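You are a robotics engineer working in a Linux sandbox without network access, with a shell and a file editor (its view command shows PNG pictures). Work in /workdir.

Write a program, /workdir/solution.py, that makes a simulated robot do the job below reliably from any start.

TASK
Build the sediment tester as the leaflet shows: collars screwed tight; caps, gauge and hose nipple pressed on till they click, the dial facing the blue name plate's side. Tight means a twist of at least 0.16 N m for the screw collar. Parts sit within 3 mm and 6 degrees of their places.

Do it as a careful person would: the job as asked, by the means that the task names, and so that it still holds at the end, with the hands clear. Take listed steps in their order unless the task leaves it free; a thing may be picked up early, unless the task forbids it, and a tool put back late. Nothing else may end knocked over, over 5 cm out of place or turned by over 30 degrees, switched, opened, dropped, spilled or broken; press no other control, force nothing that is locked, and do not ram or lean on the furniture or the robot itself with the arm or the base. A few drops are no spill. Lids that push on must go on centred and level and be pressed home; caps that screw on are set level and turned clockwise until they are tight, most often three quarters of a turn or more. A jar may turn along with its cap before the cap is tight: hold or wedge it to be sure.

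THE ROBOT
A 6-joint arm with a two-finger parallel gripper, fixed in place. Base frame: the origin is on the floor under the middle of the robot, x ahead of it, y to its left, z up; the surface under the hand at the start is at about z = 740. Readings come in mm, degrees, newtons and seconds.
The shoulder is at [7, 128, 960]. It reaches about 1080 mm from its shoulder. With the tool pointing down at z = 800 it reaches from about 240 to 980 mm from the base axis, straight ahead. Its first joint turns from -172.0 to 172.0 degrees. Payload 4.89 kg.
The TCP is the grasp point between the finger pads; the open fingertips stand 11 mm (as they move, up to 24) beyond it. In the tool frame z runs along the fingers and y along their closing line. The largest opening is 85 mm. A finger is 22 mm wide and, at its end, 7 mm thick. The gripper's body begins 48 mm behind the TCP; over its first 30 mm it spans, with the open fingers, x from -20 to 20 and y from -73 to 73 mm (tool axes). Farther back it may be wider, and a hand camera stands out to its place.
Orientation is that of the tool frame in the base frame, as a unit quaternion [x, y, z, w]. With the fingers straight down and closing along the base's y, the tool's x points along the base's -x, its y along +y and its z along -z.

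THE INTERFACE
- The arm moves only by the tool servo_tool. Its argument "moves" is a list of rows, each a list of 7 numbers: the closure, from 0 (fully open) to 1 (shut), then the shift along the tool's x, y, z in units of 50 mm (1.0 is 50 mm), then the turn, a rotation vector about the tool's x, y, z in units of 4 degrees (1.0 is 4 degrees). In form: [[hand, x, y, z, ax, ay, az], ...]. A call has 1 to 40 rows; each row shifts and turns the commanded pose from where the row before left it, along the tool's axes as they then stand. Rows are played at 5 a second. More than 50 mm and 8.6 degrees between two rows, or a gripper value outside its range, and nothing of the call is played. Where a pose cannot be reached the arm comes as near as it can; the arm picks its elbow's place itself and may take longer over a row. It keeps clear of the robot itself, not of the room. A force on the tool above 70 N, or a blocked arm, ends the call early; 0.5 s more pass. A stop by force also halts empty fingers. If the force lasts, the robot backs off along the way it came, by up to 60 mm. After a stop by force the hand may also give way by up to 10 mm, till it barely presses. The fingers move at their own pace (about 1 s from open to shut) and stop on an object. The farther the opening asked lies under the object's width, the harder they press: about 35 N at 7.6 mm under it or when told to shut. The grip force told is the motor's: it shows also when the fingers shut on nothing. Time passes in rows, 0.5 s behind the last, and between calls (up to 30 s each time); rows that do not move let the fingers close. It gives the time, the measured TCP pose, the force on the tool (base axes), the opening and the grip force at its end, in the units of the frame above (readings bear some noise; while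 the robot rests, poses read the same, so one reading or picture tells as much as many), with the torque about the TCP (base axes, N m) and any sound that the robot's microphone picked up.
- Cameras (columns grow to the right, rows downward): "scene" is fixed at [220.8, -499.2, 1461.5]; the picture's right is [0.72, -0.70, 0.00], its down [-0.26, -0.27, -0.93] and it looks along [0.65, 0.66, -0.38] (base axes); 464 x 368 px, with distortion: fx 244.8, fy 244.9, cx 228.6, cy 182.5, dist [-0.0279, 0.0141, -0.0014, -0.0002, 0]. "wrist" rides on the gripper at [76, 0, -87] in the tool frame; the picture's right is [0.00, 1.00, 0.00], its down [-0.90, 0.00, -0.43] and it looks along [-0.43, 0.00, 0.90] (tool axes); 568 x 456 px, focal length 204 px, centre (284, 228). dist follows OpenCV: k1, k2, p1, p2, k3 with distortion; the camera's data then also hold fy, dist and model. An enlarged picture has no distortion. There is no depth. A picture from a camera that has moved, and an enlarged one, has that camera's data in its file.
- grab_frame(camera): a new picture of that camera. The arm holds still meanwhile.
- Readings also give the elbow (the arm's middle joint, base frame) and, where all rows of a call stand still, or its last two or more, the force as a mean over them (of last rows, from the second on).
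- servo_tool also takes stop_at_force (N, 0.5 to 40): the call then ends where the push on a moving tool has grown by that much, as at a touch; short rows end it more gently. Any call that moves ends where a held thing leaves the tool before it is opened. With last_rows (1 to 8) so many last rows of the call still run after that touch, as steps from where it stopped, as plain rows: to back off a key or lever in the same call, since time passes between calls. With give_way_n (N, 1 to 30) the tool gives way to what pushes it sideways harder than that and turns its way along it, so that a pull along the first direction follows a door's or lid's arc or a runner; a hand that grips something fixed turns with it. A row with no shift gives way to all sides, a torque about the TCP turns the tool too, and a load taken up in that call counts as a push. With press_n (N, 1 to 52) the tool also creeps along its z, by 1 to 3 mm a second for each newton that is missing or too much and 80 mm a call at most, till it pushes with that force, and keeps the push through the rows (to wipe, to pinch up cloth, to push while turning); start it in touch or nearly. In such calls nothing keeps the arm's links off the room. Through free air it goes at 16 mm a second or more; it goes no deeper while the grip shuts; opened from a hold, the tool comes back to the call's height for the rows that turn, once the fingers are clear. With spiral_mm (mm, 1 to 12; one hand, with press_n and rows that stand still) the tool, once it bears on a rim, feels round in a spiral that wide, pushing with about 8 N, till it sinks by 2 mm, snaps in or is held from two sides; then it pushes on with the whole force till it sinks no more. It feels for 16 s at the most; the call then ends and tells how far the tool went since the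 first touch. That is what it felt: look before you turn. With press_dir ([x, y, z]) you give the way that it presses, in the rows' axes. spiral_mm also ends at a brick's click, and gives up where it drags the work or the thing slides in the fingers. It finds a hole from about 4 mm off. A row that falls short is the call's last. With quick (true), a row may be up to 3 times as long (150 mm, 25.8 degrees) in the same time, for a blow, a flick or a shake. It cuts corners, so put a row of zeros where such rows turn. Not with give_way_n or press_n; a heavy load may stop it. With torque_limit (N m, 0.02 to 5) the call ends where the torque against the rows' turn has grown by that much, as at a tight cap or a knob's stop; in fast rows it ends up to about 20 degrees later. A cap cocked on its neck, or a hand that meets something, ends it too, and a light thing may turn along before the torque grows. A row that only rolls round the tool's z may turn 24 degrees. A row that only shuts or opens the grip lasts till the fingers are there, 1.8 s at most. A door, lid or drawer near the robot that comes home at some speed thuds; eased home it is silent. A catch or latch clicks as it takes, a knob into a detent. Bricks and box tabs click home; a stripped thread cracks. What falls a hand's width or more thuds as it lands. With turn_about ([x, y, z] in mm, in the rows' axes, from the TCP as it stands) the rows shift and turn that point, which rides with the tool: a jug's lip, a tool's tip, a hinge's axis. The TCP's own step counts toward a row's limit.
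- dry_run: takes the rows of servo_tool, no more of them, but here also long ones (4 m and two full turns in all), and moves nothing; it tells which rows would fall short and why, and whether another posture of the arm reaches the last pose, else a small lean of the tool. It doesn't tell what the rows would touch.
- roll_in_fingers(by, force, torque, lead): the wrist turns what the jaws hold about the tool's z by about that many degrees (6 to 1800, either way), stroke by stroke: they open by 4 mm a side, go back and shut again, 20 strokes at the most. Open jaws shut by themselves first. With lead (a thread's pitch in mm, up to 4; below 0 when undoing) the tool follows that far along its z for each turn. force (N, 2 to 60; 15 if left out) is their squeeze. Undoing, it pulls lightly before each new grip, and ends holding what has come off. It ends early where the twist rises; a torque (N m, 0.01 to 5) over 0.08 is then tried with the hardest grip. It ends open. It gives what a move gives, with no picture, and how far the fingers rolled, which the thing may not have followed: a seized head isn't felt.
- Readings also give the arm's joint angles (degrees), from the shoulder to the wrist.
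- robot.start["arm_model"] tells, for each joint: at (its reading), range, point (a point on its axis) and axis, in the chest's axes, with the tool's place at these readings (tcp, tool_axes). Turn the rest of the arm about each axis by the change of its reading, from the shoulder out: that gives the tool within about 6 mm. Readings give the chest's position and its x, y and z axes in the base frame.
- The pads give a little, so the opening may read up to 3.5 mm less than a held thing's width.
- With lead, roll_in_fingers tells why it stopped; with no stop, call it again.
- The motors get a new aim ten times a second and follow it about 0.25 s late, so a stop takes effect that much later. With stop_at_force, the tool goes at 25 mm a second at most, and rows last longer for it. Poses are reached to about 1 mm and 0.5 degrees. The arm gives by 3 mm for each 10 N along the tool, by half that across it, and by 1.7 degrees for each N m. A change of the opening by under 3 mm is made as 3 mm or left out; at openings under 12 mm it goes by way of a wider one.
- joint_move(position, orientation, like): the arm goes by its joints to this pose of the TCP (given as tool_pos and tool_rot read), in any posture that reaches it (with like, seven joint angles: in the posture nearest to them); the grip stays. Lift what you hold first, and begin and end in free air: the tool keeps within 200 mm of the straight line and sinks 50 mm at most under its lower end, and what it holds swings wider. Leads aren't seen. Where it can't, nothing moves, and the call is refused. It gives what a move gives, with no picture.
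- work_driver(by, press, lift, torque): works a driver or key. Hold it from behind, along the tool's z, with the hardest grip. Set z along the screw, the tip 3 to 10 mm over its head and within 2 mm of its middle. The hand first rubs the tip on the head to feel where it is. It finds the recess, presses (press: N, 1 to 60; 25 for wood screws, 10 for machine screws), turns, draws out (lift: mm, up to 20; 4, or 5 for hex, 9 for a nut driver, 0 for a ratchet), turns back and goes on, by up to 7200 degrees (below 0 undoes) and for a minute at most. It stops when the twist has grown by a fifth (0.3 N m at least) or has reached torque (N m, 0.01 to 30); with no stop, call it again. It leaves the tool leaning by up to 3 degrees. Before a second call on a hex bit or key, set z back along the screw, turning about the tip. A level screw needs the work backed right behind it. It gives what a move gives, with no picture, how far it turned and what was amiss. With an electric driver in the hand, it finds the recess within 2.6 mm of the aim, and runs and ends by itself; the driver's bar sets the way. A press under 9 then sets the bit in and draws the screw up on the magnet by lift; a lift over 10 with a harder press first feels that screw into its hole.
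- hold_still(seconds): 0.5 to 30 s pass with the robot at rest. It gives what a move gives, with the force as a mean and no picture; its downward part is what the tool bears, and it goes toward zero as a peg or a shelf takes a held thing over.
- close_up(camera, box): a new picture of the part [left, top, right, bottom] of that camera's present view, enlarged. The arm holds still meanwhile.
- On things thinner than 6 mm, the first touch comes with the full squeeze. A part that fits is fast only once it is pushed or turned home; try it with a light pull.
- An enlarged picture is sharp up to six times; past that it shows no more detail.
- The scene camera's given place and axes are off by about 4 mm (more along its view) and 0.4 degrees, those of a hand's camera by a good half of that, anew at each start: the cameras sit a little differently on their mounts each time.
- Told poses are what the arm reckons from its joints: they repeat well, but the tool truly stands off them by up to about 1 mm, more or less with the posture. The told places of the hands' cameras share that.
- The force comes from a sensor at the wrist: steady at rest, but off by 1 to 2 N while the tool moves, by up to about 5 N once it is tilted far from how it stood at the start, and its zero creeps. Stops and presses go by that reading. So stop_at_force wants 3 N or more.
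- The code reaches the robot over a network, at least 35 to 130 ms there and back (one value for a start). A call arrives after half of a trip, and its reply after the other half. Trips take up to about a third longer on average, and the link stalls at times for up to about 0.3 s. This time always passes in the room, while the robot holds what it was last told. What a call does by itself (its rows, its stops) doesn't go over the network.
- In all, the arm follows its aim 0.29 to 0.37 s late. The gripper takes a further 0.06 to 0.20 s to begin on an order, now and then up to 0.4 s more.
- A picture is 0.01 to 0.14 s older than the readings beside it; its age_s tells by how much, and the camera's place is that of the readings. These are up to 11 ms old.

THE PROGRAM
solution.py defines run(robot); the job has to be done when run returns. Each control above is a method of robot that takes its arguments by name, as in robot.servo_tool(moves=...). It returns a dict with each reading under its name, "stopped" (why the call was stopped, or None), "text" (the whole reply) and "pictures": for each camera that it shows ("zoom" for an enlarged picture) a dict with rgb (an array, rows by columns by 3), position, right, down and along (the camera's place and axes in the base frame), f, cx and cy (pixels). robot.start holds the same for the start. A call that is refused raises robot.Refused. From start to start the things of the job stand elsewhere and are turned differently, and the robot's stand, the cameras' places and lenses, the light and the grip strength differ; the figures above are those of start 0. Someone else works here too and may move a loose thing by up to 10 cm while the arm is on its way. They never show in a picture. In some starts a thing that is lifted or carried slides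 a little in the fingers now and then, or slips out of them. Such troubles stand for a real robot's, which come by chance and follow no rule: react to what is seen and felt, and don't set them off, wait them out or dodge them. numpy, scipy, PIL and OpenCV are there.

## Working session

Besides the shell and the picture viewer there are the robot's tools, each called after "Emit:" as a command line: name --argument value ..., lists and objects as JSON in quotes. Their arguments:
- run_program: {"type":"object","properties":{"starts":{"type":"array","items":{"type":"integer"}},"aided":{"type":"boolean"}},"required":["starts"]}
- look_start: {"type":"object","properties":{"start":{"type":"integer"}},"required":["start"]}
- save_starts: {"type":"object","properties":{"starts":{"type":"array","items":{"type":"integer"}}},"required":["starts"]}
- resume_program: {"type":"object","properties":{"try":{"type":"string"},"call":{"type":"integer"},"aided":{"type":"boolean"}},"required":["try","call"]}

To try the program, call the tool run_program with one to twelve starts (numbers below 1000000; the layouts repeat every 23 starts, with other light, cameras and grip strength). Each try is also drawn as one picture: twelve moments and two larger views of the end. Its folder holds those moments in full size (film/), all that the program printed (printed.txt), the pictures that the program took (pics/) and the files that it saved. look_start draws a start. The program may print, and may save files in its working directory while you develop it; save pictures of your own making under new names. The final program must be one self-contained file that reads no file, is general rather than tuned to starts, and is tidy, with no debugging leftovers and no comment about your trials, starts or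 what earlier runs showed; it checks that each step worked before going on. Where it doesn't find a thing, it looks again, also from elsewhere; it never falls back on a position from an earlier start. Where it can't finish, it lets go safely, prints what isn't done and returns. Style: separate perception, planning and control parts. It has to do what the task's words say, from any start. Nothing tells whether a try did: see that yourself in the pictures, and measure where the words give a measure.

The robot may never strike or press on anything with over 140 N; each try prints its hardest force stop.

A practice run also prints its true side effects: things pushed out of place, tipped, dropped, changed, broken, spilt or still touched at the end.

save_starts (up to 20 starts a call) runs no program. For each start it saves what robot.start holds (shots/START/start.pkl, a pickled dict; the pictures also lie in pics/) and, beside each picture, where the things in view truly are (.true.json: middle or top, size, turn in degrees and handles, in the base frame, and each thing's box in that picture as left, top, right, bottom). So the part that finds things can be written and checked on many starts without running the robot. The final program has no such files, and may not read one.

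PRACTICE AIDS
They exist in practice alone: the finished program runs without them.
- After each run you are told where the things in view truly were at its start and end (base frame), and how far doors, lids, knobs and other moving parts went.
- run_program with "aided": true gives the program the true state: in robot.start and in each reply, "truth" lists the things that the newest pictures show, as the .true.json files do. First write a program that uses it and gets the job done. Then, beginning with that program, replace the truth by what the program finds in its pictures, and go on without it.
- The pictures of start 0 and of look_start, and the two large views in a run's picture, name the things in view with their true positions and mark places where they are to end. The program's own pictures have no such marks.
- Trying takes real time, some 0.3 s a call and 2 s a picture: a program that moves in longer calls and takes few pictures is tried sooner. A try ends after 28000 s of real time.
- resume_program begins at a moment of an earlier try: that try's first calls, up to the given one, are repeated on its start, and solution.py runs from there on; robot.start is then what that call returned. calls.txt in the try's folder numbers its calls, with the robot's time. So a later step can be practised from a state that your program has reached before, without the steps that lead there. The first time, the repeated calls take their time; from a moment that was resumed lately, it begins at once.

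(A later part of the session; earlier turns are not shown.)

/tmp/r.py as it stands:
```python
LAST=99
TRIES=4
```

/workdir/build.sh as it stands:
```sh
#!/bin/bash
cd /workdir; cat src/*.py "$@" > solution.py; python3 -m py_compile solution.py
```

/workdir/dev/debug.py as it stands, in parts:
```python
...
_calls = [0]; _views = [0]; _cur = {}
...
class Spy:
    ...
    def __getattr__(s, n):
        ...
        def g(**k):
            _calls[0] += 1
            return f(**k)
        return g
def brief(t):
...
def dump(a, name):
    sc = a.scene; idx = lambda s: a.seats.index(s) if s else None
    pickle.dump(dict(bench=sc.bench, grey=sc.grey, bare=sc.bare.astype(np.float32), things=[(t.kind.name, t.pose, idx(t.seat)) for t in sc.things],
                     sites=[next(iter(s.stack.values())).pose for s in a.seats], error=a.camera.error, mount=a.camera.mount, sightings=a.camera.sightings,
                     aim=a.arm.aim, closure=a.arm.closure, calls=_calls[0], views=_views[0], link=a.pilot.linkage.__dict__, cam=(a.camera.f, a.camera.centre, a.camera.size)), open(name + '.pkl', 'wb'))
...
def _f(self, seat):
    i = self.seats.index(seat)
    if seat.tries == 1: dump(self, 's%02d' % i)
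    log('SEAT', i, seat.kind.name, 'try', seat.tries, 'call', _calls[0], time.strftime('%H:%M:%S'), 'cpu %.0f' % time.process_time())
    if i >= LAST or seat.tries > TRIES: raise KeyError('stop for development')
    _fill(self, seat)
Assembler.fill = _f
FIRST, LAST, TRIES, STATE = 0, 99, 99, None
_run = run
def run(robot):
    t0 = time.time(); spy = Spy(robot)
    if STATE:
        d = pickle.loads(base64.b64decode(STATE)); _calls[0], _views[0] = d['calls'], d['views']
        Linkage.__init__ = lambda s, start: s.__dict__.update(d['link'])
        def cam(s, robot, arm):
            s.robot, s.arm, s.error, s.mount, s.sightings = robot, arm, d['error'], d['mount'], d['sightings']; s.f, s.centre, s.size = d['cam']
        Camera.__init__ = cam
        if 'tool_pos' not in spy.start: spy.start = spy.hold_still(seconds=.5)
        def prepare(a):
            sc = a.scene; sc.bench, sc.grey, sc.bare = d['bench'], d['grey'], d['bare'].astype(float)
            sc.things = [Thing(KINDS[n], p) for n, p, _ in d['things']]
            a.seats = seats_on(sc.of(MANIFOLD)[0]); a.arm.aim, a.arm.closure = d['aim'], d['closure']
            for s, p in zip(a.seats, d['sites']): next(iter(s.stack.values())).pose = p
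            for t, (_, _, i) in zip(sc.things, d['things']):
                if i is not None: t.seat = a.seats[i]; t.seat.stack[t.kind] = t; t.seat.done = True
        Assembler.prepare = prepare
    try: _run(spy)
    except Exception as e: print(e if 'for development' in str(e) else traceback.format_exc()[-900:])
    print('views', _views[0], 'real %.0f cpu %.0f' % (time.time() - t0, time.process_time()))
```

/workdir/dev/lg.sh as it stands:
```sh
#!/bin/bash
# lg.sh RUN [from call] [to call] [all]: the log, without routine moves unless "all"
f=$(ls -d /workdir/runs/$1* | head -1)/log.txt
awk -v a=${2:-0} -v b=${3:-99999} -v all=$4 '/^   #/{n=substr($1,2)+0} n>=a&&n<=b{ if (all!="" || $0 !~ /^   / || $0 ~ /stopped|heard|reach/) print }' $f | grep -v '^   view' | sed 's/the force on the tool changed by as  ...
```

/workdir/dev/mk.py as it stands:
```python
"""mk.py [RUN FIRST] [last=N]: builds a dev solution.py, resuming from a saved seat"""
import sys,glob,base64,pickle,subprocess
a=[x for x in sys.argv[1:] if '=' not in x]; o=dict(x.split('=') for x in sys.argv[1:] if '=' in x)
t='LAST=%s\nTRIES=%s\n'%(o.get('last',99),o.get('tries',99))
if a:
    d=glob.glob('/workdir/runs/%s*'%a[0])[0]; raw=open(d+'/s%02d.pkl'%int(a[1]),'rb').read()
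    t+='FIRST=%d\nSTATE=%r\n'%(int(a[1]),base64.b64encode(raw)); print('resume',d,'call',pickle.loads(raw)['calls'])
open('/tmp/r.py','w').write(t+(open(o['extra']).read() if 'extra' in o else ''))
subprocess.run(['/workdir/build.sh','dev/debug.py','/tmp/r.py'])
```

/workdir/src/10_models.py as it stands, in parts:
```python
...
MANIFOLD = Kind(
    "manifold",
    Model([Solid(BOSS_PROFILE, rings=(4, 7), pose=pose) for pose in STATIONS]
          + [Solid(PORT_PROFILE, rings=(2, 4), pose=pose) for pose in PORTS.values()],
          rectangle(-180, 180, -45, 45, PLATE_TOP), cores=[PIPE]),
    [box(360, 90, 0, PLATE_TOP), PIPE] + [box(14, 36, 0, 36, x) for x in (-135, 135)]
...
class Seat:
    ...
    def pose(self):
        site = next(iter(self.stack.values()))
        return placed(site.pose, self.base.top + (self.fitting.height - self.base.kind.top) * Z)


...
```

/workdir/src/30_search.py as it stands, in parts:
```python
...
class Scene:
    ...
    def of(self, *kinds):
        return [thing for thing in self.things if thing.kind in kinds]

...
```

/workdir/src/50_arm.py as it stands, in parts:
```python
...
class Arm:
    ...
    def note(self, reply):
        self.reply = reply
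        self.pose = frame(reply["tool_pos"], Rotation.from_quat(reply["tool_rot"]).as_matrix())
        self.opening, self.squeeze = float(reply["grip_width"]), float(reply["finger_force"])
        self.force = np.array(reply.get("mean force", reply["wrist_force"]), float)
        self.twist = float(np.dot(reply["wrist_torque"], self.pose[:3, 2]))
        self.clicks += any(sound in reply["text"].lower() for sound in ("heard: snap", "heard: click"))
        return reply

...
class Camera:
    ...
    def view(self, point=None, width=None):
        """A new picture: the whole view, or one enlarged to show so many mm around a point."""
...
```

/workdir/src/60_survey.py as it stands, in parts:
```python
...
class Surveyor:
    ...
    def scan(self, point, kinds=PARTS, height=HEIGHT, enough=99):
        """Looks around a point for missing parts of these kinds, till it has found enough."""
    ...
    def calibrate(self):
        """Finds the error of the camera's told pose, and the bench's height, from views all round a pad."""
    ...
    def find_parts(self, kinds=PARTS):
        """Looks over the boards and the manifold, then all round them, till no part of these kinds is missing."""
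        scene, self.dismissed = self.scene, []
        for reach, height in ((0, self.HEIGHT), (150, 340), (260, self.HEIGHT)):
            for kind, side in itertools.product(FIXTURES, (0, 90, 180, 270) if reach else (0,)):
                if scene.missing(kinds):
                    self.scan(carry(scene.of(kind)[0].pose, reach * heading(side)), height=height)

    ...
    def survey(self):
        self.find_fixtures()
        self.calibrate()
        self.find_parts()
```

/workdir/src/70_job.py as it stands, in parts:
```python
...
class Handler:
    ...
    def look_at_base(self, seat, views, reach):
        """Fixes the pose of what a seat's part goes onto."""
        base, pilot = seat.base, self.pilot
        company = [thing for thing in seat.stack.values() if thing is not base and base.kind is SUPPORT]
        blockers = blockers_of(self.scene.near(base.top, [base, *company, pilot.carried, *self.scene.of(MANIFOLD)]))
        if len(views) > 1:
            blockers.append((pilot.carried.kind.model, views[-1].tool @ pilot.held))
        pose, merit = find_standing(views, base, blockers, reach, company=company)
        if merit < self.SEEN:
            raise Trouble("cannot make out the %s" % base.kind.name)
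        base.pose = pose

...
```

```bash
cd /workdir && cat src/20_fit.py; sed -n 1,214p src/30_search.py
```

```text
# =============================================================================
# Perception
# =============================================================================

class View:
    """One picture with its camera's pose (x right, y down, z along the view)."""

    def __init__(self, rgb, pose, f, cx, cy, tool=None, opening=85.0):
        self.rgb, self.pose, self.f = rgb, pose, f
        self.centre = np.array([cx, cy]) - 0.5
        self.tool, self.opening = tool, opening
        self.eye = pose[:3, 3]
        self.size = np.array(rgb.shape[1::-1])
        self.smooth = cv2.GaussianBlur(rgb.astype(np.float32), (0, 0), 0.9)
        self._slopes = {}

    def project(self, points):
        local = carry(inverse(self.pose), points)
        return self.f * local[..., :2] / np.maximum(local[..., 2:], 1.0) + self.centre

    def rays(self, pixels):
        xy = (np.asarray(pixels, float) - self.centre) / self.f
        return np.concatenate([xy, np.ones_like(xy[..., :1])], -1) @ self.pose[:3, :3].T

    def at_height(self, pixels, z):
        rays = self.rays(pixels)
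        return self.eye + rays * (z - self.eye[2]) / np.minimum(rays[..., 2:], -1e-3)

    def scale(self, point):
        """Pixels to the millimetre at a point."""
        return self.f / max((point - self.eye) @ self.pose[:3, 2], 1.0)

    def shows(self, pixels, border=2):
        return ((pixels >= border) & (pixels <= self.size - 1 - border)).all(-1)

    def sample(self, pixels, image=None):
        pixels = np.asarray(pixels, np.float32)
        grid = pixels if pixels.ndim == 3 else pixels[None]
        values = cv2.remap(self.smooth if image is None else image, grid[..., 0], grid[..., 1], cv2.INTER_LINEAR,
                           borderMode=cv2.BORDER_REPLICATE)
        return values if pixels.ndim == 3 else values[0]

    def slopes(self, blur):
        """Brightness slopes of the three colours along x and y, on a square-root scale."""
        if blur not in self._slopes:
            tone = cv2.GaussianBlur(np.sqrt(self.rgb.astype(np.float32) + 10) * 22, (0, 0), blur)
            self._slopes[blur] = [cv2.Sobel(tone, cv2.CV_32F, dx, 1 - dx, scale=blur / 8) for dx in (1, 0)]
        return self._slopes[blur]

    def edge_strength(self, pixels, normals, blur):
        """How much of an edge runs across the normals at the pixels (a grid of rows by columns)."""
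        gx, gy = (self.sample(pixels, g) for g in self.slopes(blur))
        nx, ny = normals[:, None, 0:1], normals[:, None, 1:2]
        across = np.sqrt(((gx * nx + gy * ny) ** 2).mean(-1))
        along = np.sqrt(((gy * nx - gx * ny) ** 2).mean(-1))
        return np.maximum(across - along, 0)

    def behind_hand(self, points):
        """Which points the gripper hides."""
        if self.tool is None:
            return np.zeros(points.shape[:-1], bool)
        to_tool = inverse(self.tool)
        eye, local = carry(to_tool, self.eye), carry(to_tool, points)
        hidden = np.zeros(local.shape[:-1], bool)
        for low, high in hand_boxes(self.opening):
            with np.errstate(divide="ignore", invalid="ignore"):
                t0, t1 = (low - eye) / (local - eye), (high - eye) / (local - eye)
            enter, leave = np.minimum(t0, t1).max(-1), np.maximum(t0, t1).min(-1)
            hidden |= (enter < leave) & (enter < 1) & (leave > 0)
        return hidden

    def covered(self):
        """The mask of the pixels that the gripper covers."""
        grid = np.stack(np.meshgrid(*(np.arange(2, n, 4) for n in self.size)), -1)
        mask = cv2.dilate(self.behind_hand(self.eye + 300 * self.rays(grid)).astype(np.uint8), np.ones((5, 5), np.uint8))
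        return cv2.resize(mask, tuple(int(n) for n in self.size), interpolation=cv2.INTER_NEAREST) > 0


class Fit:
    """A model's pose in pictures; support is the share of its edges that the pictures bear out."""

    def __init__(self, pose, support, dots=0):
        self.pose, self.support, self.dots = pose, support, dots


RAY_STEPS = np.concatenate([np.arange(0.7, 12, 0.7), np.arange(12, 90, 1.8)])


def visible_edges(view, model, pose, blockers=()):
    """Model-frame points of the edges that the view shows, with their normals in the picture."""
    eye = carry(inverse(pose), view.eye)
    spacing = float(np.clip(7 / view.scale(pose[:3, 3]), 0.6, 4))
    points, tangents = model.edges(eye, spacing)
    world = carry(pose, points)
    keep = view.shows(view.project(world), 4) & ~view.behind_hand(world)
    points, tangents = points[keep], tangents[keep]
    sight = points[:, None] + RAY_STEPS[:, None] * unit(eye - points)[:, None]
    hidden = model.contains(sight).any(1)
    for other, other_pose in blockers:
        hidden |= other.contains(carry(inverse(other_pose) @ pose, sight)).any(1)
    points, tangents = points[~hidden], tangents[~hidden]
    along = unit(view.project(carry(pose, points + 0.1 * tangents)) - view.project(carry(pose, points)))
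    return points, along[:, ::-1] * [-1, 1]


def match_edges(view, pixels, normals, reach):
    """Offset along each normal to the likeliest edge within reach, and that edge's strength."""
    offsets = np.linspace(-reach - 1, reach + 1, int(4 * min(reach + 1, 12)) + 1)
    blur = 1.0 if reach < 8 else 1.8
    strength = view.edge_strength(pixels[:, None] + offsets[:, None] * normals[:, None], normals, blur)
    before, middle, after = strength[:, :-2], strength[:, 1:-1], strength[:, 2:]
    merit = np.where((middle >= before) & (middle > after), middle ** 0.5 * np.exp(-(offsets[1:-1] / reach) ** 2), 0)
    best = merit.argmax(1)
    before, middle, after = (a[np.arange(len(best)), best] for a in (before, middle, after))
    fraction = np.clip(0.5 * (after - before) / np.maximum(2 * middle - before - after, 1e-6), -0.5, 0.5)
    return offsets[1:-1][best] + fraction * (offsets[1] - offsets[0]), np.where(merit.max(1) > 0, middle, 0)


def find_dots(view, scale):
    """Centres of the dark specks that have the size of a screen's holes."""
    grey = view.smooth.mean(2)
    size = 2 * int(1.4 * scale) + 3
    around = cv2.morphologyEx(grey, cv2.MORPH_CLOSE, cv2.getStructuringElement(cv2.MORPH_ELLIPSE, (size, size)))
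    depth = (around - grey) / (around + 10)
    _, _, stats, centres = cv2.connectedComponentsWithStats((depth > (0.3 if scale > 2.5 else 0.15)).astype(np.uint8))
    area, extent = stats[1:, 4] / scale ** 2, stats[1:, 2:4].max(1) / scale
    return centres[1:][(area > 0.35) & (area < 5.5) & (extent < 3.4)]


def match_dots(view, model, pose, dots):
    """Each dot with the nearest point of the model's rings: points, picture normals and offsets."""
    to_model = inverse(pose)
    eye, rays = carry(to_model, view.eye), view.rays(dots) @ to_model[:3, :3].T
    if not len(dots) or not len(model.dots) or eye[2] < model.dots[0, 1] + 10:
        return np.zeros((0, 3)), np.zeros((0, 2)), np.zeros(0)
    height = model.dots[0, 1]
    spots = (eye + rays * (height - eye[2]) / rays[:, 2:]) * [1, 1, 0]
    gaps = np.abs(np.linalg.norm(spots, axis=1)[:, None] - model.dots[:, 0])
    keep = gaps.min(1) < 1.6
    outward = unit(spots[keep])
    points = outward * model.dots[gaps.argmin(1)[keep], :1] + height * Z
    pixels = view.project(carry(pose, points))
    normals = unit(view.project(carry(pose, points + 0.1 * np.cross(Z, outward))) - pixels)[:, ::-1] * [-1, 1]
    return points, normals, ((dots[keep] - pixels) * normals).sum(1)


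def slide_to_edges(view, model, pose, reach, blockers=(), normal=None, steps=14):
    """The pose, slid across the view (or in the plane with this normal) to where its edges fit best, and its merit."""
    points, normals = visible_edges(view, model, pose, blockers)
    if len(points) < 10:
        return pose, 0.0
    pick = slice(None, None, max(1, len(points) // 130))
    world, normals = carry(pose, points[pick]), normals[pick]
    plane = with_axis((0, 0, 0), pose[:3, 3] - view.eye if normal is None else normal)
    pixel = 1 / view.scale(pose[:3, 3])
    step = max(reach / steps, pixel)
    ticks = np.arange(-int(reach / step), int(reach / step) + 1) * step
    shifts = (ticks[:, None, None] * plane[:3, 0] + ticks[:, None] * plane[:3, 1]).reshape(-1, 3)
    blur = 1.0 if step < 1.8 * pixel else 1.8 if step < 3.5 * pixel else 3.0
    pixels = view.project(world[:, None] + shifts)
    strength = view.edge_strength(pixels, normals, blur) * view.shows(pixels)
    merit = (strength / (strength + 4)).mean(0)
    return shifted(pose, shifts[merit.argmax()]), float(merit.max())


def fit_model(views, model, pose, spread, axes=None, blockers=(), reach=1.2, anchor=None, pivot=(0, 0, 0)):
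    """Pulls the model's edges onto those of the pictures.

    spread tells how far the model may shift (mm) and turn (degrees, about the pivot) from the anchor
    pose along and about the given axes; reach is how far (mm) edges are looked for at first.
    """
    axes = np.eye(3) if axes is None else axes[:3, :3]
    anchor = pose if anchor is None else anchor
    stiffness = 1 / np.concatenate([spread[:3], np.radians(spread[3:])]) ** 2
    dots = [find_dots(v, v.scale(pose[:3, 3])) if len(model.dots) else None for v in views]
    borne, total, dot_count = 0, 0, 0
    for share in (1, 0.7, 0.45, 0.25, 0, 0):
        centre = carry(pose, pivot)
        rows, gaps, weights, widths = [], [], [], []
        borne, total, dot_count = 0, 0, 0
        for view, specks in zip(views, dots):
            span = max(2.0, share * reach * view.scale(centre))
            points, normals = visible_edges(view, model, pose, blockers)
            if len(points) < 5:
                continue
            gap, strength = match_edges(view, view.project(carry(pose, points)), normals, span)
            weight = np.clip((strength - 0.5) / 4, 0, 1)
            borne, total = borne + int(((strength > 0.9) & (np.abs(gap) < 1.5)).sum()), total + len(gap)
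            if specks is not None and share < 0.5:
                more, more_normals, more_gap = match_dots(view, model, pose, specks)
                points, normals = np.vstack([points, more]), np.vstack([normals, more_normals])
                gap, weight = np.concatenate([gap, more_gap]), np.concatenate([weight, np.full(len(more), 4.0)])
                dot_count += int((np.abs(more_gap) < max(1.0, 0.3 * view.scale(centre))).sum())
            world = carry(pose, points)
            pixels = view.project(world)
            pull = np.stack([((view.project(world + 0.01 * a) - pixels) * normals).sum(1) * 100 for a in np.eye(3)], 1)
            rows.append(np.hstack([pull @ axes, np.cross(world - centre, pull) @ axes]))
            gaps.append(gap)
            weights.append(weight)
            widths.append(np.full(len(gap), max(0.6, span / 3)))
        if not rows:
            break
        rows, gaps, weights, widths = np.vstack(rows), *map(np.concatenate, (gaps, weights, widths))
        drift = np.concatenate([(centre - carry(anchor, pivot)) @ axes,
                                Rotation.from_matrix(pose[:3, :3] @ anchor[:3, :3].T).as_rotvec() @ axes])
        step = np.zeros(6)
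        for _ in range(6):
            w = weights / (1 + ((gaps - rows @ step) / widths) ** 2) / (8 * widths ** 2)
            step = np.linalg.solve(rows.T @ (w[:, None] * rows) + np.diag(stiffness), rows.T @ (w * gaps) - stiffness * drift)
        swing = frame(rotation=Rotation.from_rotvec(axes @ step[3:]).as_matrix())
        pose = frame(centre + axes @ step[:3]) @ swing @ frame(-centre) @ pose
    return Fit(pose, borne / max(total, 30), dot_count)


def camera_error(views, model, pose):
    """The error of the camera's told pose, from views of one upright thing; with the thing's place and the misfit."""
    sights = []
    for view in views:
        fit = fit_model([view], model, slide_to_edges(view, model, pose, 9)[0], np.array([9, 9, 9, 0.01, 0.01, 0.01]))
        if fit.support > 0.6:
            sights.append((view.pose, carry(inverse(view.pose), fit.pose[:3, 3])))

    def error_of(x):
        return frame(x[:3], Rotation.from_rotvec(x[3:6], degrees=True).as_matrix())

    def misfits(x):
        gaps = [x[:3] / 3, x[3:6] / 0.3, x[9:] / 0.003]
        for camera, seen in sights:
            gap = carry(inverse(camera @ error_of(x)), pose[:3, 3] + x[6:9]) - seen * (1 + x[9])
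            gaps.append(gap @ with_axis((0, 0, 0), seen)[:3, :3] / (0.12, 0.12, 0.45))
        return np.concatenate(gaps)

    if len(sights) < max(6, len(views) - 1):
        return np.eye(4), pose, np.inf
    found = least_squares(misfits, np.zeros(10), x_scale="jac")
    return error_of(found.x), shifted(pose, found.x[6:9]), float(np.sqrt(np.mean(found.fun ** 2)))


def edge_merit(view, model, pose, blockers=()):
    """How clearly the picture shows the model's edges, from 0 to 1."""
    points, normals = visible_edges(view, model, pose, blockers)
    if len(points) < 5:
        return 0.0
    gap, strength = match_edges(view, view.project(carry(pose, points)), normals, 2.0)
    return float(np.sum(strength / (strength + 2) * np.exp(-(gap / 1.5) ** 2))) / max(len(gap), 15)


def outline(view, points, margin=0.0):
    """The mask of the picture's part that a convex thing covers, with a margin in mm."""
    mask = np.zeros(view.rgb.shape[:2], np.uint8)
    if (carry(inverse(view.pose), points)[:, 2] > 20).all():
        hull = cv2.convexHull(np.round(view.project(points)).astype(np.int32))
        cv2.fillConvexPoly(mask, hull, 1)
        cv2.polylines(mask, [hull], True, 1, max(1, int(2 * margin * view.scale(points.mean(0)))))
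    return mask > 0


def find_rectangles(view, length, width, z, count=3):
    """The likeliest poses of a rectangle that lies level at a height."""
    cell, side = 2.5, 480
    tone = cv2.GaussianBlur(np.sqrt(view.rgb.astype(np.float32).mean(2) + 10) * 22, (0, 0), 0.8)
    tone[view.covered] = np.nan
    centre = view.at_height(view.size / 2, z)
    lens = np.array([[view.f, 0, view.centre[0]], [0, view.f, view.centre[1]], [0, 0, 1]]) @ inverse(view.pose)[:3]
    halves = [int(round(size / cell / 2)) for size in (length, width)]
    found = []
    for yaw in range(0, 180, 2):
        plane = frame(centre) @ turn(Z, yaw) @ frame((-cell * side / 2, -cell * side / 2, 0))
        to_picture = lens @ plane[:, [0, 1, 3]] * [cell, cell, 1]
        level = cv2.warpPerspective(tone, to_picture, (side, side), flags=cv2.INTER_LINEAR | cv2.WARP_INVERSE_MAP,
                                    borderValue=np.nan)
        slopes = [np.nan_to_num(np.abs(cv2.Sobel(level, cv2.CV_32F, dx, 1 - dx, scale=1 / 8))) for dx in (1, 0)]
        merit = 1.0
        for axis in (0, 1):
            edge = np.maximum(slopes[axis] - 2 * slopes[1 - axis], 0)
            run = 2 * halves[1 - axis]
            edge = cv2.blur(edge / (edge + 2), (run, 1) if axis else (1, run)) + 0.02
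            merit = merit * np.roll(edge, halves[axis], 1 - axis) * np.roll(edge, -halves[axis], 1 - axis)
        row, col = np.unravel_index(merit.argmax(), merit.shape)
        found.append((merit[row, col], plane @ frame((cell * col, cell * row, 0))))
    poses = []
    for _, pose in sorted(found, key=lambda f: -f[0]):
        if len(poses) < count and all(norm(pose[:3, 3] - other[:3, 3]) > 15 for other in poses):
            poses.append(pose)
    return poses


def silhouette(view, things, margin=0.0):
    """The mask of the picture's part that things cover, with a margin in mm."""
    mask = np.zeros(view.rgb.shape[:2], bool)
    for thing in things:
        for block in thing.blocks:
            mask |= outline(view, block.corners(), margin)
    return mask


def board_top(view, board):
    """The mask of a board's top, less its rim."""
    top = board.blocks[0].corners()[1::2]
    return outline(view, top.mean(0) + 0.965 * (top - top.mean(0)))


HUES = ("green", "blue", "amber")


def colour_masks(rgb, grey):
    """Which of the colours are of each named sort, given the bench's grey."""
    r, g, b = np.moveaxis((rgb + 6) / (grey + 6), -1, 0)
    masks = {"green": (g > 1.35 * r) & (g > 1.25 * b), "blue": (b > 1.55 * r) & (b > 1.15 * g),
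             "amber": (r > 1.35 * b) & (g > 1.2 * b)}
    neutral = ~(masks["green"] | masks["blue"] | masks["amber"])
    return {**masks, "steel": neutral, "white": neutral & (g > 1.0), "black and white": neutral & ((g < 0.65) | (g > 1.0))}


def bench_grey(view):
    return np.median(view.smooth[~view.covered][::7], 0)


LEVEL_FIT, ROUGH_FIT = np.array([8, 8, 0.5, 0.05, 0.05, 3]), np.array([8, 8, 4, 0.4, 0.4, 3])


def find_fixture(view, kind, scene):
    """A board or the manifold where the view shows it best, with the merit of the match."""
    plate = kind.blocks[0]
    top = 2 * plate.half[2]
    best, best_merit = None, 0.0
    for pose in find_rectangles(view, *(2 * plate.half[:2]), scene.bench + top):
        if any(norm(pose[:2, 3] - other.pose[:2, 3]) < 120 for other in scene.of(*FIXTURES) if other.kind is not kind):
            continue
        pose = fit_model([view], kind.model, shifted(pose, -top * Z), ROUGH_FIT, reach=6).pose
        if kind is MANIFOLD:
            ways = [pose, pose @ turn(Z, 180)]
            colours = [view.sample(view.project(carry(way, NAME_PLATE))) + 6 for way in ways]
            blue = [np.percentile(c[:, 2] / c[:, 0], 70) for c in colours]
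            pose, plausible = ways[int(np.argmax(blue))], max(blue) > 1.12 * min(blue)
        else:
            rim = np.array([a + share * (b - a) for a, b in kind.model.lines[:4] for share in np.linspace(0.1, 0.9, 9)])
            inner, outer = (view.sample(view.project(carry(pose, rim * [k, k, 1]))).mean(1) for k in (0.95, 1.35))
            plausible = np.median(inner / outer) < 0.92
        sides = [edge_merit(view, Model([], [line]), pose) for line in kind.model.lines[:4]]
        merit = np.prod(sides) ** 0.25
        if plausible and merit > best_merit:
            best, best_merit = Thing(kind, with_axis((*pose[:2, 3], scene.bench), Z, pose[:3, 0])), merit
    return best, best_merit


def find_fixtures(view, scene, least):
    """The missing fixtures that the view shows with at least this merit."""
    found = []
    for thing, merit in sorted((find_fixture(view, kind, scene) for kind in scene.missing(FIXTURES)), key=lambda f: -f[1]):
        if merit > least and all(norm(thing.pose[:2, 3] - other.pose[:2, 3]) > 120 for other in found):
            found.append(thing)
    return found


def oddness(view, things):
    """How much each pixel stands out from the bench or board around it, and which pixels known things explain."""
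    boards = [thing for thing in things if thing.kind in BOARDS]
    grounds = [board_top(view, board) for board in boards]
    bare = ~silhouette(view, boards, 2)
    known = view.covered | silhouette(view, [thing for thing in things if thing not in boards], 8)
    known |= ~np.any([bare] + grounds, 0)
    tone = np.clip(np.sqrt(view.smooth + 10) * 15, 0, 255).astype(np.uint8)
    scale = view.scale(view.at_height(view.size / 2, things[0].pose[2, 3]))
    contrast = np.zeros(tone.shape[:2], np.float32)
    for ground in [bare] + grounds:
        shown = ground & ~known
        if shown.any():
            filled = np.where(shown[..., None], tone, np.median(tone[shown], 0).astype(np.uint8))
            around = cv2.medianBlur(filled, 2 * int(min(50 * scale, 100)) + 1)
            contrast[shown] = cv2.absdiff(tone, around).max(2)[shown]
    slope = np.sqrt(sum(g ** 2 for g in view.slopes(1.0)).mean(2))
    odd = np.clip((contrast - 4) / 16, 0, 0.6) + np.clip((slope - 1.2) / 4, 0, 0.6)
    return odd * ~known, known


def peaks_of(image, scale, least):
    """Pixels where an image, blurred to the size of a part, has its tops; with the heights of these."""
    heap = cv2.GaussianBlur(image.astype(np.float32), (0, 0), 13 * scale)
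    tops = np.argwhere((heap == cv2.dilate(heap, np.ones((int(30 * scale),) * 2, np.uint8))) & (heap > least))
    return [(top[::-1].astype(float), float(heap[tuple(top)])) for top in tops]


def find_spots(view, things, bench):
    """Pixels of an overview where an unknown part may lie, each with its colour; the likeliest come first."""
    odd, known = oddness(view, things)
    scale = view.scale(view.at_height(view.size / 2, bench))
    spots = []
    masks = colour_masks(view.smooth, bench_grey(view))
    for colour in HUES:
        mask = cv2.morphologyEx((masks[colour] & ~known).astype(np.uint8), cv2.MORPH_CLOSE, np.ones((int(8 * scale),) * 2, np.uint8))
        _, labels, stats, _ = cv2.connectedComponentsWithStats(mask)
        small = (labels > 0) & (stats[labels, cv2.CC_STAT_AREA] < 7000 * scale ** 2)
        solid = cv2.morphologyEx(small.astype(np.uint8), cv2.MORPH_CLOSE, np.ones((int(20 * scale),) * 2, np.uint8))
        spots += [(2 + height, pixel, colour) for pixel, height in peaks_of(solid, scale, 0.3)]
    ring = np.array([r * heading(a) for r in (40, 48) for a in range(0, 360, 10)])
    for pixel, height in peaks_of(odd, scale, 0.08):
        around = view.sample(view.project(view.at_height(pixel, bench + 12) + ring), odd.astype(np.float32))
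        spots.append((height - around.mean(), pixel, None))
    return [(pixel, colour) for merit, pixel, colour in sorted(spots, key=lambda s: -s[0]) if merit > 0.08]


def find_bare_bench(view, things, bench):
    """Points of the bench that have nothing around them."""
    odd, known = oddness(view, things)
    scale = view.scale(view.at_height(view.size / 2, bench))
    plain = (odd < 0.15) & ~known & (np.abs(view.smooth / bench_grey(view) - 1).max(2) < 0.22)
    room = cv2.distanceTransform(np.pad(plain, 1).astype(np.uint8), cv2.DIST_L2, 3)[1:-1, 1:-1]
    stride = int(25 * scale)
    return view.at_height(np.argwhere(room[::stride, ::stride] > 55 * scale)[:, ::-1] * stride, bench)


def resting_poses(kind, ground, on_board):
    """For each way in which a part may lie on a top of that height, its poses over the origin."""
    rests = kind.rests + ([frame(kind.perch * Z)] if on_board and kind.perch is not None else [])
    return [[frame(ground * Z) @ turn(Z, yaw) @ rest
             for yaw in range(0, 360, 360 if kind.is_round and abs(rest[2, 2]) > 0.999 else 20)] for rest in rests]


def resting_spread(kind, pose):
    """How far a fit may move a part that rests in this pose."""
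    tilt = 0.3 if abs(pose[2, 2]) > 0.999 else 2.0
    return np.array([8, 8, 0.5, tilt, tilt, 0.01 if kind.is_round and tilt < 1 else 15])


def blockers_of(things):
```

```bash
cd /workdir && python3 - <<'E'
import re
def sub(f,a,b,n=1):
    s=open(f).read(); assert s.count(a)>=1,(f,a); open(f,'w').write(s.replace(a,b) if n==0 else s.replace(a,b,n))
sub('src/20_fit.py','''    """One picture with its camera's pose (x right, y down, z along the view)."""
''','''    """One picture with its camera's pose (x right, y down, z along the view).

    hiders are the models, with their poses, of what the hand carried in front of the camera.
    """
''')
sub('src/20_fit.py','''        self.tool, self.opening = tool, opening
''','''        self.tool, self.opening, self.hiders = tool, opening, []
''')
sub('src/20_fit.py','for other, other_pose in blockers:','for other, other_pose in [*blockers, *view.hiders]:')
sub('src/70_job.py','''        if len(views) > 1:
            blockers.append((pilot.carried.kind.model, views[-1].tool @ pilot.held))
''','''        views[-1].hiders = [(pilot.carried.kind.model, views[-1].tool @ pilot.held)]
''')
sub('src/60_survey.py','''        self.calibrate()
        self.find_parts()''','''        self.calibrate()
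        self.scan(self.scene.of(MANIFOLD)[0].middle)
        self.find_parts()''')
E
cat > dev/sub.py <<'E'
def sub(f,a,b,n=1):
    f='/workdir/'+f if f[0]!='/' else f
    s=open(f).read(); assert s.count(a)>=1,(f,a); open(f,'w').write(s.replace(a,b) if n==0 else s.replace(a,b,n))
E
python3 dev/mk.py 029 1 tries=3
```

```text
resume /workdir/runs/029_start0 call 86
```

Emit:
resume_program --try "029_start0" --call 86

```text
start 0: the program ran to its end; ended at 1334 s after 827 calls; force stops 0; side effects: none; picture: runs/030_start0/film.png
truly, at the start (base frame, mm): tester manifold middle [603.0, 293.0, 780.0], turned 59.0 degrees; pad support middle [361.0, 628.0, 752.0], turned 85.0 degrees; cotton pad middle [342.0, 446.0, 771.0], turned -43.0 degrees; filter funnel middle [869.0, 109.0, 797.0], turned -44.0 degrees; pad support middle [489.0, 505.0, 758.0], turned -43.0 degrees; cotton pad middle [391.0, 400.0, 771.0], turned -43.0 degrees; filter funnel middle [930.0, 49.0, 797.0], turned -44.0 degrees; pad support middle [584.0, 492.0, 752.0], turned 77.0 degrees; cotton pad middle [441.0, 353.0, 771.0], turned -43.0 degrees; filter funnel middle [991.0, -10.0, 797.0], turned -44.0 degrees; screw collar middle [819.0, 57.0, 774.0], turned -44.0 degrees; dust cap middle [391.0, 499.0, 766.0], turned -43.0 degrees; screw collar middle [880.0, -2.0, 774.0], turned -44.0 degrees; dust cap middle [440.0, 452.0, 766.0], turned -43.0 degrees; screw collar middle [941.0, -62.0, 774.0], turned -44.0 degrees; dust cap middle [490.0, 406.0, 766.0], turned -43.0 degrees
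truly, at the end (base frame, mm): tester manifold middle [603.0, 293.0, 780.0], turned 59.0 degrees; pad support middle [650.0, 369.0, 818.0], turned 54.0 degrees; filter funnel middle [602.0, 292.0, 863.0], turned 91.0 degrees; filter funnel middle [556.0, 217.0, 863.0], turned -31.0 degrees; filter funnel middle [650.0, 369.0, 863.0], turned 134.0 degrees; screw collar middle [603.0, 293.0, 826.0], turned -18.0 degrees; dust cap middle [390.0, 499.0, 766.0], turned -43.0 degrees; screw collar middle [880.0, -2.0, 774.0], turned -44.0 degrees; dust cap middle [440.0, 452.0, 766.0], turned -43.0 degrees; screw collar middle [941.0, -62.0, 774.0], turned -44.0 degrees; dust cap middle [490.0, 406.0, 766.0], turned -43.0 degrees; vacuum gauge middle [744.0, -53.0, 749.0], turned -157.0 degrees; hose nipple middle [741.0, 54.0, 749.0], turned -151.0 degrees; pad board middle [440.0, 452.0, 755.0], turned -43.0 degrees; leaflet middle [870.0, 469.0, 873.0], turned -42.0 degrees; funnel board middle [880.0, -2.0, 750.0], turned -44.0 degrees
#183 filter funnel: it is no longer where it was
#789 screw collar: it does not get tight
#905 screw collar: the fingers miss the collar
#911 screw collar: the fingers miss the collar
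#913 'stop for development'
#913 views 87 real 2627 cpu 19
```

```bash
cd /workdir && dev/lg.sh 030 160 345
```

```text
LOWER True [0.27 -0.1 -6.54] F [-0.4 0.4 2.8]
STAND v64 cotton pad [556.66 215.21 829.76] d [0.05 -1.06 -0.39] axis [0.5 3.1] yaw 58.8 m 0.66
SEAT 5 cotton pad try 1 call 166 07:47:31 cpu 7
PLAN 0.6s cotton pad [342.1 447.4 771.8] tilt 0 dir 0 seat [0. -0. 21.] [-0. 0. -1.] | lean 0 roll -2 open 46 c 0.7 | lean 0 roll 7 open 46 c 1.0
SIGHT v65 cotton pad [341.2 446.6 772.] tilt 0 dir 0 d [-0.91 -0.74 0.21] rot 0.1 m 0.76
STAND v66 pad support [649.65 369.65 820.78] d [0.04 -0.05 -0.23] axis [-0.5 1.2] yaw -31.5 m 0.83
HAND v67 cotton pad [-0.67 0.21 22.68] d [-1.17 0.71 1.7] rot [0.3 -1. 0.] m 0.66
STAND v67 pad support [649.65 369.63 821.03] d [-0. -0.02 0.26] axis [-0.5 1.4] yaw -31.5 m 0.71
LOWER True [0.51 -0.07 -6.37] F [-0.9 -0.4 3.3]
STAND v68 cotton pad [648.64 369.01 830.15] d [-0.92 -0.87 0.22] axis [0.1 -1.] yaw 58.8 m 0.66
SEAT 6 filter funnel try 1 call 181 07:48:09 cpu 8
PLAN 0.1s filter funnel [869.9 109.5 797.8] tilt 0 dir 0 seat [0. -0. 65.] [-0. 0. -1.] | lean 0 roll -2 open 47 c 0.7 | lean 0 roll 2 open 47 c 0.7
IDENT v69 filter funnel [859.2 104.5 779.9] tilt 95 dir 132 merit 0.20 0.8s
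SIGHT v69 filter funnel [869.9 109.5 797.8] tilt 0 dir 0 d [0. 0. 0.] rot 0.0 m 0.00
PRINT filter funnel: it is no longer where it was
SEAT 6 filter funnel try 2 call 185 07:48:19 cpu 9
IDENT v71 filter funnel [881.8 81.8 798.] tilt 0 dir 0 merit 0.72 0.8s
PLAN 0.1s filter funnel [881.8 81.8 798.] tilt 0 dir 0 seat [0. -0. 65.] [-0. 0. -1.] | lean 0 roll -4 open 47 c 0.7 | lean 0 roll 2 open 47 c 0.7
SIGHT v72 filter funnel [881.7 82.1 798.1] tilt 0 dir 0 d [-0.07 0.27 0.14] rot 0.0 m 0.71
STAND v73 pad support [604.41 293.28 820.2] d [0.03 -0.04 -0.35] axis [-1. 0.] yaw 103.8 m 0.61
HAND v74 filter funnel [-0.83 0.16 65.05] d [-0.39 0.51 -0.13] rot [0. -0.2 -0.] m 0.66
STAND v74 pad support [604.45 293.29 820.29] d [0.04 0.01 0.1] axis [-1.3 0.2] yaw 103.8 m 0.61
 #202 t347 [604.3 292.2 891.5] F [-0.2 0. 0.6] Tw -0.00 w 32.1 34.4 stopped in row 9: FORCE
LOWER True [-0.08 -0.33 1.11] F [-0.2 0. 0.6]
STAND v75 filter funnel [604.73 292.82 826.66] d [0.09 0.06 0.21] axis [-0.1 -0.] yaw 14.0 m 0.64
SEAT 7 filter funnel try 1 call 205 07:49:10 cpu 12
PLAN 0.1s filter funnel [930.9 50.1 797.8] tilt 0 dir 0 seat [0. -0. 65.] [-0. 0. -1.] | lean 0 roll -6 open 47 c 0.7 | lean 0 roll -5 open 47 c 0.7
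SIGHT v76 filter funnel [930.5 49.9 798.2] tilt 0 dir 0 d [-0.44 -0.16 0.33] rot 0.0 m 0.73
STAND v77 pad support [556.49 216.27 821.23] d [-0.16 0.23 -0.01] axis [-0.9 1.4] yaw -31.0 m 0.47
HAND v78 filter funnel [0. 0.53 64.87] d [-0.14 0.71 0.14] rot [0.1 -0.2 0.] m 0.68
STAND v78 pad support [556.5 216.43 821.85] d [0.01 0.15 0.62] axis [-1. 1.2] yaw -31.0 m 0.45
 #226 t385 [557.1 216.6 893.1] F [-0.2 -0.3 0.5] Tw 0.00 w 32.1 35.4 stopped in row 9: FORCE
LOWER True [-0.01 0.45 0.9] F [-0.2 -0.3 0.5]
STAND v79 filter funnel [556.02 216.66 828.17] d [-0.19 -0.24 -0.07] axis [0.8 1.4] yaw 14.1 m 0.38
SEAT 8 filter funnel try 1 call 229 07:50:06 cpu 13
PLAN 0.0s filter funnel [992. -9.3 797.9] tilt 0 dir -0 seat [-14. -0. 63.] [0.3 0. -1.] | lean 15 roll 139 open 47 c 1.3 | lean 15 roll -7 open 47 c 
SIGHT v80 filter funnel [991.2 -9.1 798.2] tilt 0 dir -0 d [-0.89 0.32 0.36] rot 0.1 m 0.76
STAND v81 pad support [649.59 369.79 820.34] d [-0.06 0.16 -0.69] axis [-0.3 1.] yaw -31.5 m 0.44
HAND v82 filter funnel [-14.21 0.44 62.56] d [-0.08 0.32 -0.4] rot [-0.1 -0. -0.1] m 0.61
STAND v82 pad support [649.62 369.82 820.44] d [0.03 0.03 0.1] axis [-0.3 0.9] yaw -31.5 m 0.45
 #243 t427 [652.1 370.6 890.8] F [0. -0.7 1.1] Tw -0.02 w 32.1 34.8 stopped in row 9: FORCE
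LOWER True [-0.31 -0.28 0.89] F [0. -0.7 1.1]
STAND v83 filter funnel [649.75 369.78 826.66] d [0.39 -0.11 -0.04] axis [-0.2 0.] yaw 178.7 m 0.60
SEAT 9 screw collar try 1 call 246 07:51:06 cpu 14
PLAN 1.6s screw collar [819.6 57.8 774.4] tilt 0 dir -0 seat [0. -0. 38.] [-0. 0. -1.] | lean 0 roll 9 open 70 c 0.7 | lean 0 roll 2 open 70 c 1.4
SIGHT v84 screw collar [819.3 57.7 774.7] tilt 0 dir 0 d [-0.27 -0.11 0.3] rot 0.2 m 0.70
STAND v85 filter funnel [604.49 292.99 826.8] d [-0.25 0.17 0.14] axis [-0.2 -0.] yaw 14.0 m 0.70
HAND v86 screw collar [-0.02 0.14 37.79] d [0.02 0.12 0.04] rot [0.1 -0.4 0.] m 0.70
STAND v86 filter funnel [604.66 292.87 826.82] d [0.18 -0.12 0.02] axis [-0.3 0.1] yaw 14.0 m 0.70
 #261 t468 [604.8 293.1 858.] F [-0.4 0.8 0.5] Tw -0.01 w 56.1 34.9 stopped in row 13: FORCE
LOWER True [0.23 0.3 0.89] F [-0.4 0.8 0.5]
STAND v87 screw collar [603.53 293.79 819.73] d [-1.03 0.5 -0.48] axis [-1.4 -1.] yaw 29.1 m 0.68
 #289 t543 [604.3 294. 854.5] F [2.8 0.7 0.8] Tw 0.05 w 55.5 34.7 stopped in row 3: the torque grew by the amount asked
```

```bash
cd /workdir && dev/lg.sh 030 262 300 all | cut -c1-130; echo ...; dev/lg.sh 030 340 352 all | cut -c1-130; dev/lg.sh 030 100 160 | grep -E "STAND|LOWER|HAND"
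```

```text
 #262 t469 [604.8 293. 858.] F [-0.1 0.3 0.4] Tw 0.00 w 69.9 0.1
 #263 t471 [604.6 293.3 908.5] F [0. -0. -0.2] Tw 0.01 w 69.9 0.0
STAND v87 screw collar [603.53 293.79 819.73] d [-1.03 0.5 -0.48] axis [-1.4 -1.] yaw 29.1 m 0.68
 #265 t477 [603.1 293.4 911.1] F [0.5 0.4 -0.1] Tw -0.00 w 63.3 0.0
 #266 t480 [603.5 293.2 868.5] F [-0.5 0.4 0.4] Tw 0.01 w 63.3 0.1
 #267 t482 [603.6 293.3 861.6] F [0.3 0.2 0.8] Tw 0.01 w 63.3 0.0
 #268 t483 [603.6 293. 861.9] F [-0.2 -0. 1.2] Tw 0.04 w 56.1 34.7
 #269 t486 [603.6 292.8 861.4] F [-0.3 -1.2 5.1] Tw -0.03 w 56.1 34.8
 #270 t488 [603.3 292.8 861.] F [-0.1 -0.9 2.8] Tw -0.05 w 56.1 34.3
 #271 t491 [603.3 292.9 860.2] F [-0.8 -0.9 5.1] Tw -0.04 w 56.1 34.9
 #272 t494 [603.3 293. 859.7] F [-0.7 -0.8 5.9] Tw -0.04 w 56.1 34.7
 #273 t496 [603.6 293.1 859.3] F [0.3 -1.2 3.] Tw -0.03 w 56.1 34.9
 #274 t498 [603.2 293.1 858.] F [0.4 -0.2 1.1] Tw 0.01 w 62.7 0.1
 #275 t506 [603.1 293.4 858.3] F [-0.2 -0.5 0.6] Tw 0.02 w 62.7 0.0
 #276 t508 [603.1 293.4 858.3] F [-0.4 -0.1 -0.2] Tw 0.01 w 62.7 0.2
 #277 t510 [603. 293.1 858.8] F [-0.1 -1.1 0.4] Tw 0.03 w 56.1 35.0
 #278 t512 [603.2 293.2 858.3] F [-0.6 -1.1 4.9] Tw -0.04 w 56.1 34.4
 #279 t515 [603.6 293.2 857.8] F [0.7 -3.4 5.3] Tw -0.03 w 56.1 34.6
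 #280 t518 [603.7 292.7 857.] F [0.3 -3.9 5.] Tw -0.05 w 56.1 34.7
 #281 t520 [603.4 292.5 856.5] F [-0.5 -4. 6.] Tw -0.03 w 56.1 35.4
 #282 t523 [603.3 292.8 856.] F [-1. -1.9 5.3] Tw -0.04 w 56.1 34.8
 #283 t524 [603.3 292.8 856.] F [-0.5 0.2 0.4] Tw 0.00 w 62.7 0.0
 #284 t533 [603.4 294.3 854.1] F [-0.1 -0.2 0.2] Tw 0.00 w 62.7 0.1
 #285 t534 [603.4 294.2 854.2] F [0.1 -0.3 0.9] Tw 0.01 w 62.7 0.0
 #286 t536 [603. 293.1 854.9] F [-1. -2.5 2.5] Tw 0.02 w 56.1 35.1
 #287 t539 [603.2 293.4 854.4] F [0.9 -2.1 3.1] Tw -0.04 w 56.1 34.9
 #288 t542 [603.8 293.4 854.1] F [2.4 -2.1 3.3] Tw 0.01 w 56.1 34.9
 #289 t543 [604.3 294. 854.5] F [2.8 0.7 0.8] Tw 0.05 w 55.5 34.7 stopped in row 3: the torque grew by the amount asked
 #290 t544 [604.3 293.9 854.5] F [-0.1 2.1 4.1] Tw -0.04 w 55.5 34.7
 #291 t545 [604.1 293.7 854.6] F [1.7 1.8 2.9] Tw -0.27 w 55.5 34.8
 #292 t546 [603.9 293.5 854.8] F [0.1 0.3 3.3] Tw -0.19 w 55.2 35.1
 #293 t548 [603.6 293.1 855.2] F [-0.9 -0.1 3.9] Tw -0.06 w 54.9 35.0
 #294 t549 [604.2 293.5 855.] F [0.1 -0.8 3.7] Tw -0.42 w 54.0 34.9
 #295 t550 [603.9 293.3 855.] F [1. -0.8 3.] Tw -0.93 w 54.3 34.9
 #296 t551 [603.4 293.1 854.9] F [-1.8 -2.3 3.1] Tw -0.97 w 55.2 34.8
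 #297 t552 [603.9 293.3 854.9] F [0.9 -1.6 4.3] Tw -0.76 w 55.5 34.9
 #298 t553 [603.6 293.1 854.8] F [-0.3 -0.5 4.2] Tw -0.66 w 56.1 35.1
 #299 t554 [603.9 293.2 854.8] F [0.3 -1.7 3.8] Tw -0.53 w 56.1 35.3
 #300 t556 [603.5 293. 854.8] F [0.9 0.3 3.5] Tw -0.42 w 56.1 34.7
...
 #340 t602 [603.5 293.4 854.8] F [0.6 0.1 4.1] Tw -0.42 w 56.1 35.3
 #341 t603 [603.5 293.4 854.9] F [-0.6 -0.6 3.6] Tw -0.30 w 55.5 34.5
 #342 t604 [603.5 293.3 854.9] F [0. 0.3 3.9] Tw -0.20 w 55.2 35.0
 #343 t606 [603.7 293.6 854.9] F [0.5 -0.2 3.7] Tw -0.08 w 54.9 35.3
 #344 t607 [603.6 293.5 854.9] F [0.4 0. 3.9] Tw -0.43 w 54.0 35.1
 #345 t608 [603.7 293.5 854.9] F [0.4 -0.6 3.5] Tw -0.92 w 54.3 35.2
 #346 t609 [603.5 293.2 854.8] F [0.6 -1.3 3.3] Tw -0.98 w 55.2 34.7
 #347 t610 [603.6 293.2 854.8] F [1. -0.7 4.1] Tw -0.75 w 55.5 34.6
 #348 t612 [603.6 293.2 854.8] F [0.1 -0.9 3.7] Tw -0.62 w 56.1 35.1
 #349 t613 [603.6 293.2 854.8] F [0.2 -0.2 3.7] Tw -0.51 w 56.1 35.3
 #350 t614 [603.6 293.2 854.8] F [-0.2 -0.5 4.1] Tw -0.42 w 56.1 34.8
 #351 t615 [603.6 293.1 854.9] F [0.3 -0.3 4.2] Tw -0.34 w 55.5 35.0
 #352 t616 [603.6 293.1 854.9] F [0.2 0.1 3.5] Tw -0.20 w 55.2 34.7
STAND v52 pad support [556.66 216.14 821.01] d [-0.37 -0.19 0.19] axis [-0.3 0.] yaw -31.0 m 0.96
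STAND v54 station [649.84 370.46 820.06] d [-3.23 0.07 0.06] axis [-0. 0.] yaw 58.8 m 0.63
HAND v55 pad support [0.29 0.05 24.74] d [-0.32 0.61 0.25] rot [0.9 -0.7 0.] m 0.80
STAND v55 station [649.88 370.44 820.25] d [0.03 -0.01 0.19] axis [0.2 0.1] yaw 58.8 m 0.63
LOWER True [0.4 -0.02 0.79] F [0.1 0. 0.6]
STAND v56 pad support [649.61 369.71 821.] d [-0.2 -0.03 -0.07] axis [-0.2 0.1] yaw -31.5 m 0.80
STAND v58 pad support [604.34 293.36 820.57] d [0.22 -0.09 -0.28] axis [-0.4 -0.3] yaw 103.8 m 0.79
HAND v59 cotton pad [-0.69 0.25 22.13] d [-0.52 0.52 0.73] rot [-0.7 0.2 0.] m 0.65
STAND v59 pad support [604.37 293.32 820.55] d [0.03 -0.04 -0.02] axis [-0.7 0.] yaw 103.8 m 0.66
LOWER True [0.29 -0.33 -4.8] F [0.1 -0.3 0.4]
STAND v60 cotton pad [604.36 292.75 829.15] d [0.11 -0.58 -0.3] axis [-0.3 -0.2] yaw 58.8 m 0.69
STAND v62 pad support [556.67 216.07 820.95] d [0.01 -0.07 -0.05] axis [-0.4 0.9] yaw -31.0 m 0.83
HAND v63 cotton pad [-1.3 0.26 21.96] d [-1.42 0.45 1.85] rot [-0.5 -0.7 -0.] m 0.59
STAND v63 pad support [556.64 216.05 821.25] d [-0.03 -0.03 0.29] axis [-0.2 1.2] yaw -31.0 m 0.73
```

View /workdir/runs/030_start0/film.png

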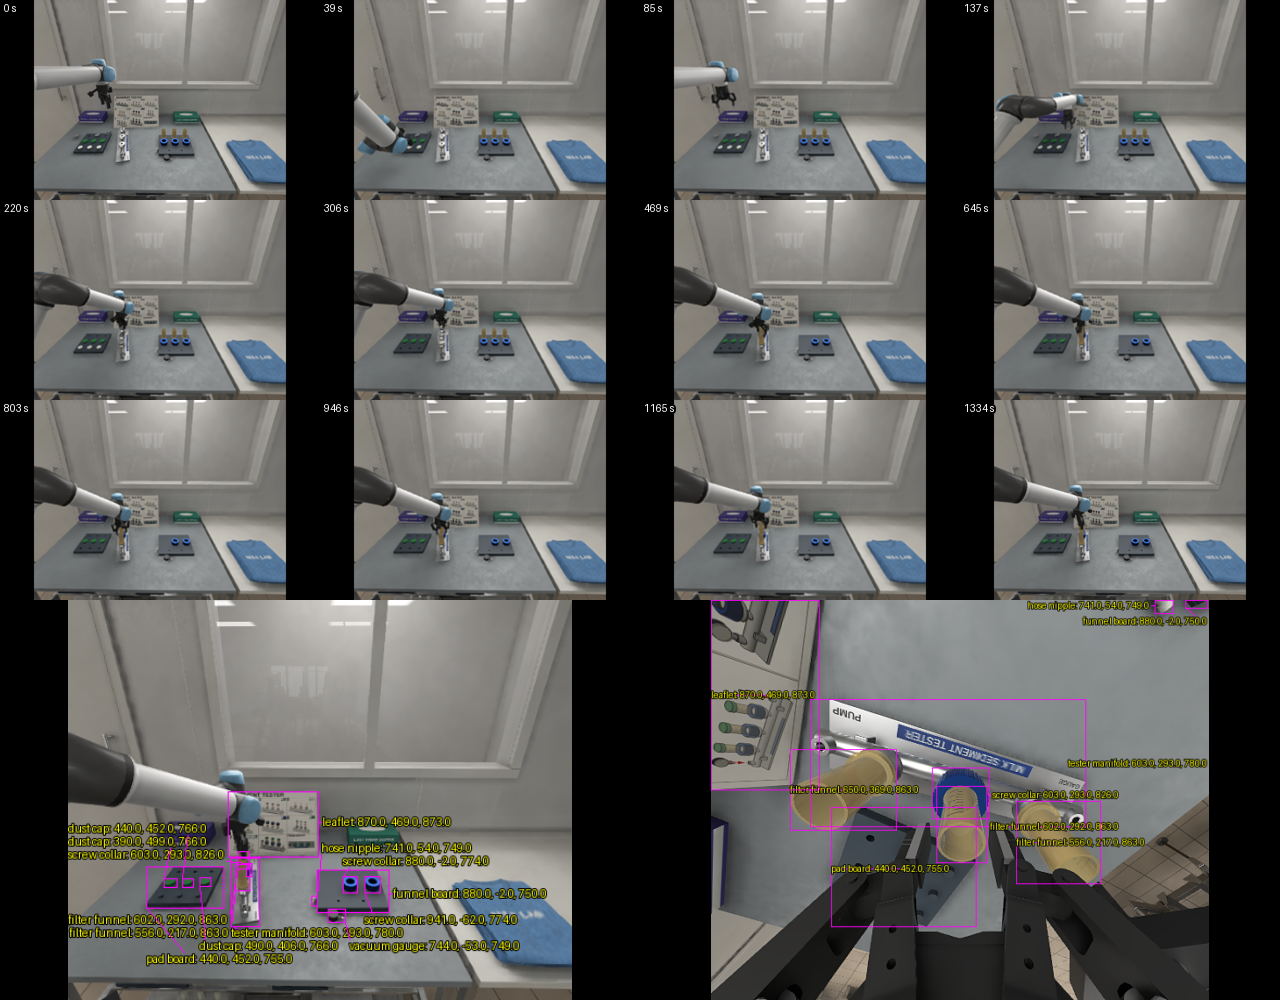

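```bash
cd /workdir && python3 - <<'E'
import sys; sys.path.insert(0,'dev')
from sub import sub
sub('src/50_arm.py','self.twist = float(np.dot(reply["wrist_torque"], self.pose[:3, 2]))','self.twist = -float(np.dot(reply["wrist_torque"], self.pose[:3, 2]))')
sub('dev/debug.py','''            _calls[0] += 1
''','''            _calls[0] += 1
            if _calls[0] - _cur.get('call', 0) > BUDGET: raise KeyError('too many calls, stop for development')
''')
sub('dev/debug.py','''    if seat.tries == 1: dump(self, 's%02d' % i)
''','''    if seat.tries == 1: dump(self, 's%02d' % i)
    _cur['call'] = _calls[0]
''')
sub('dev/debug.py','FIRST, LAST, TRIES, STATE = 0, 99, 99, None','FIRST, LAST, TRIES, STATE, BUDGET = 0, 99, 99, None, 200')
sub('dev/debug.py',"_calls[0], _views[0] = d['calls'], d['views']","_calls[0], _views[0] = d['calls'], d['views']; _cur['call'] = _calls[0]")
E
python3 dev/mk.py 030 9 tries=2
```

```text
resume /workdir/runs/030_start0 call 246
```

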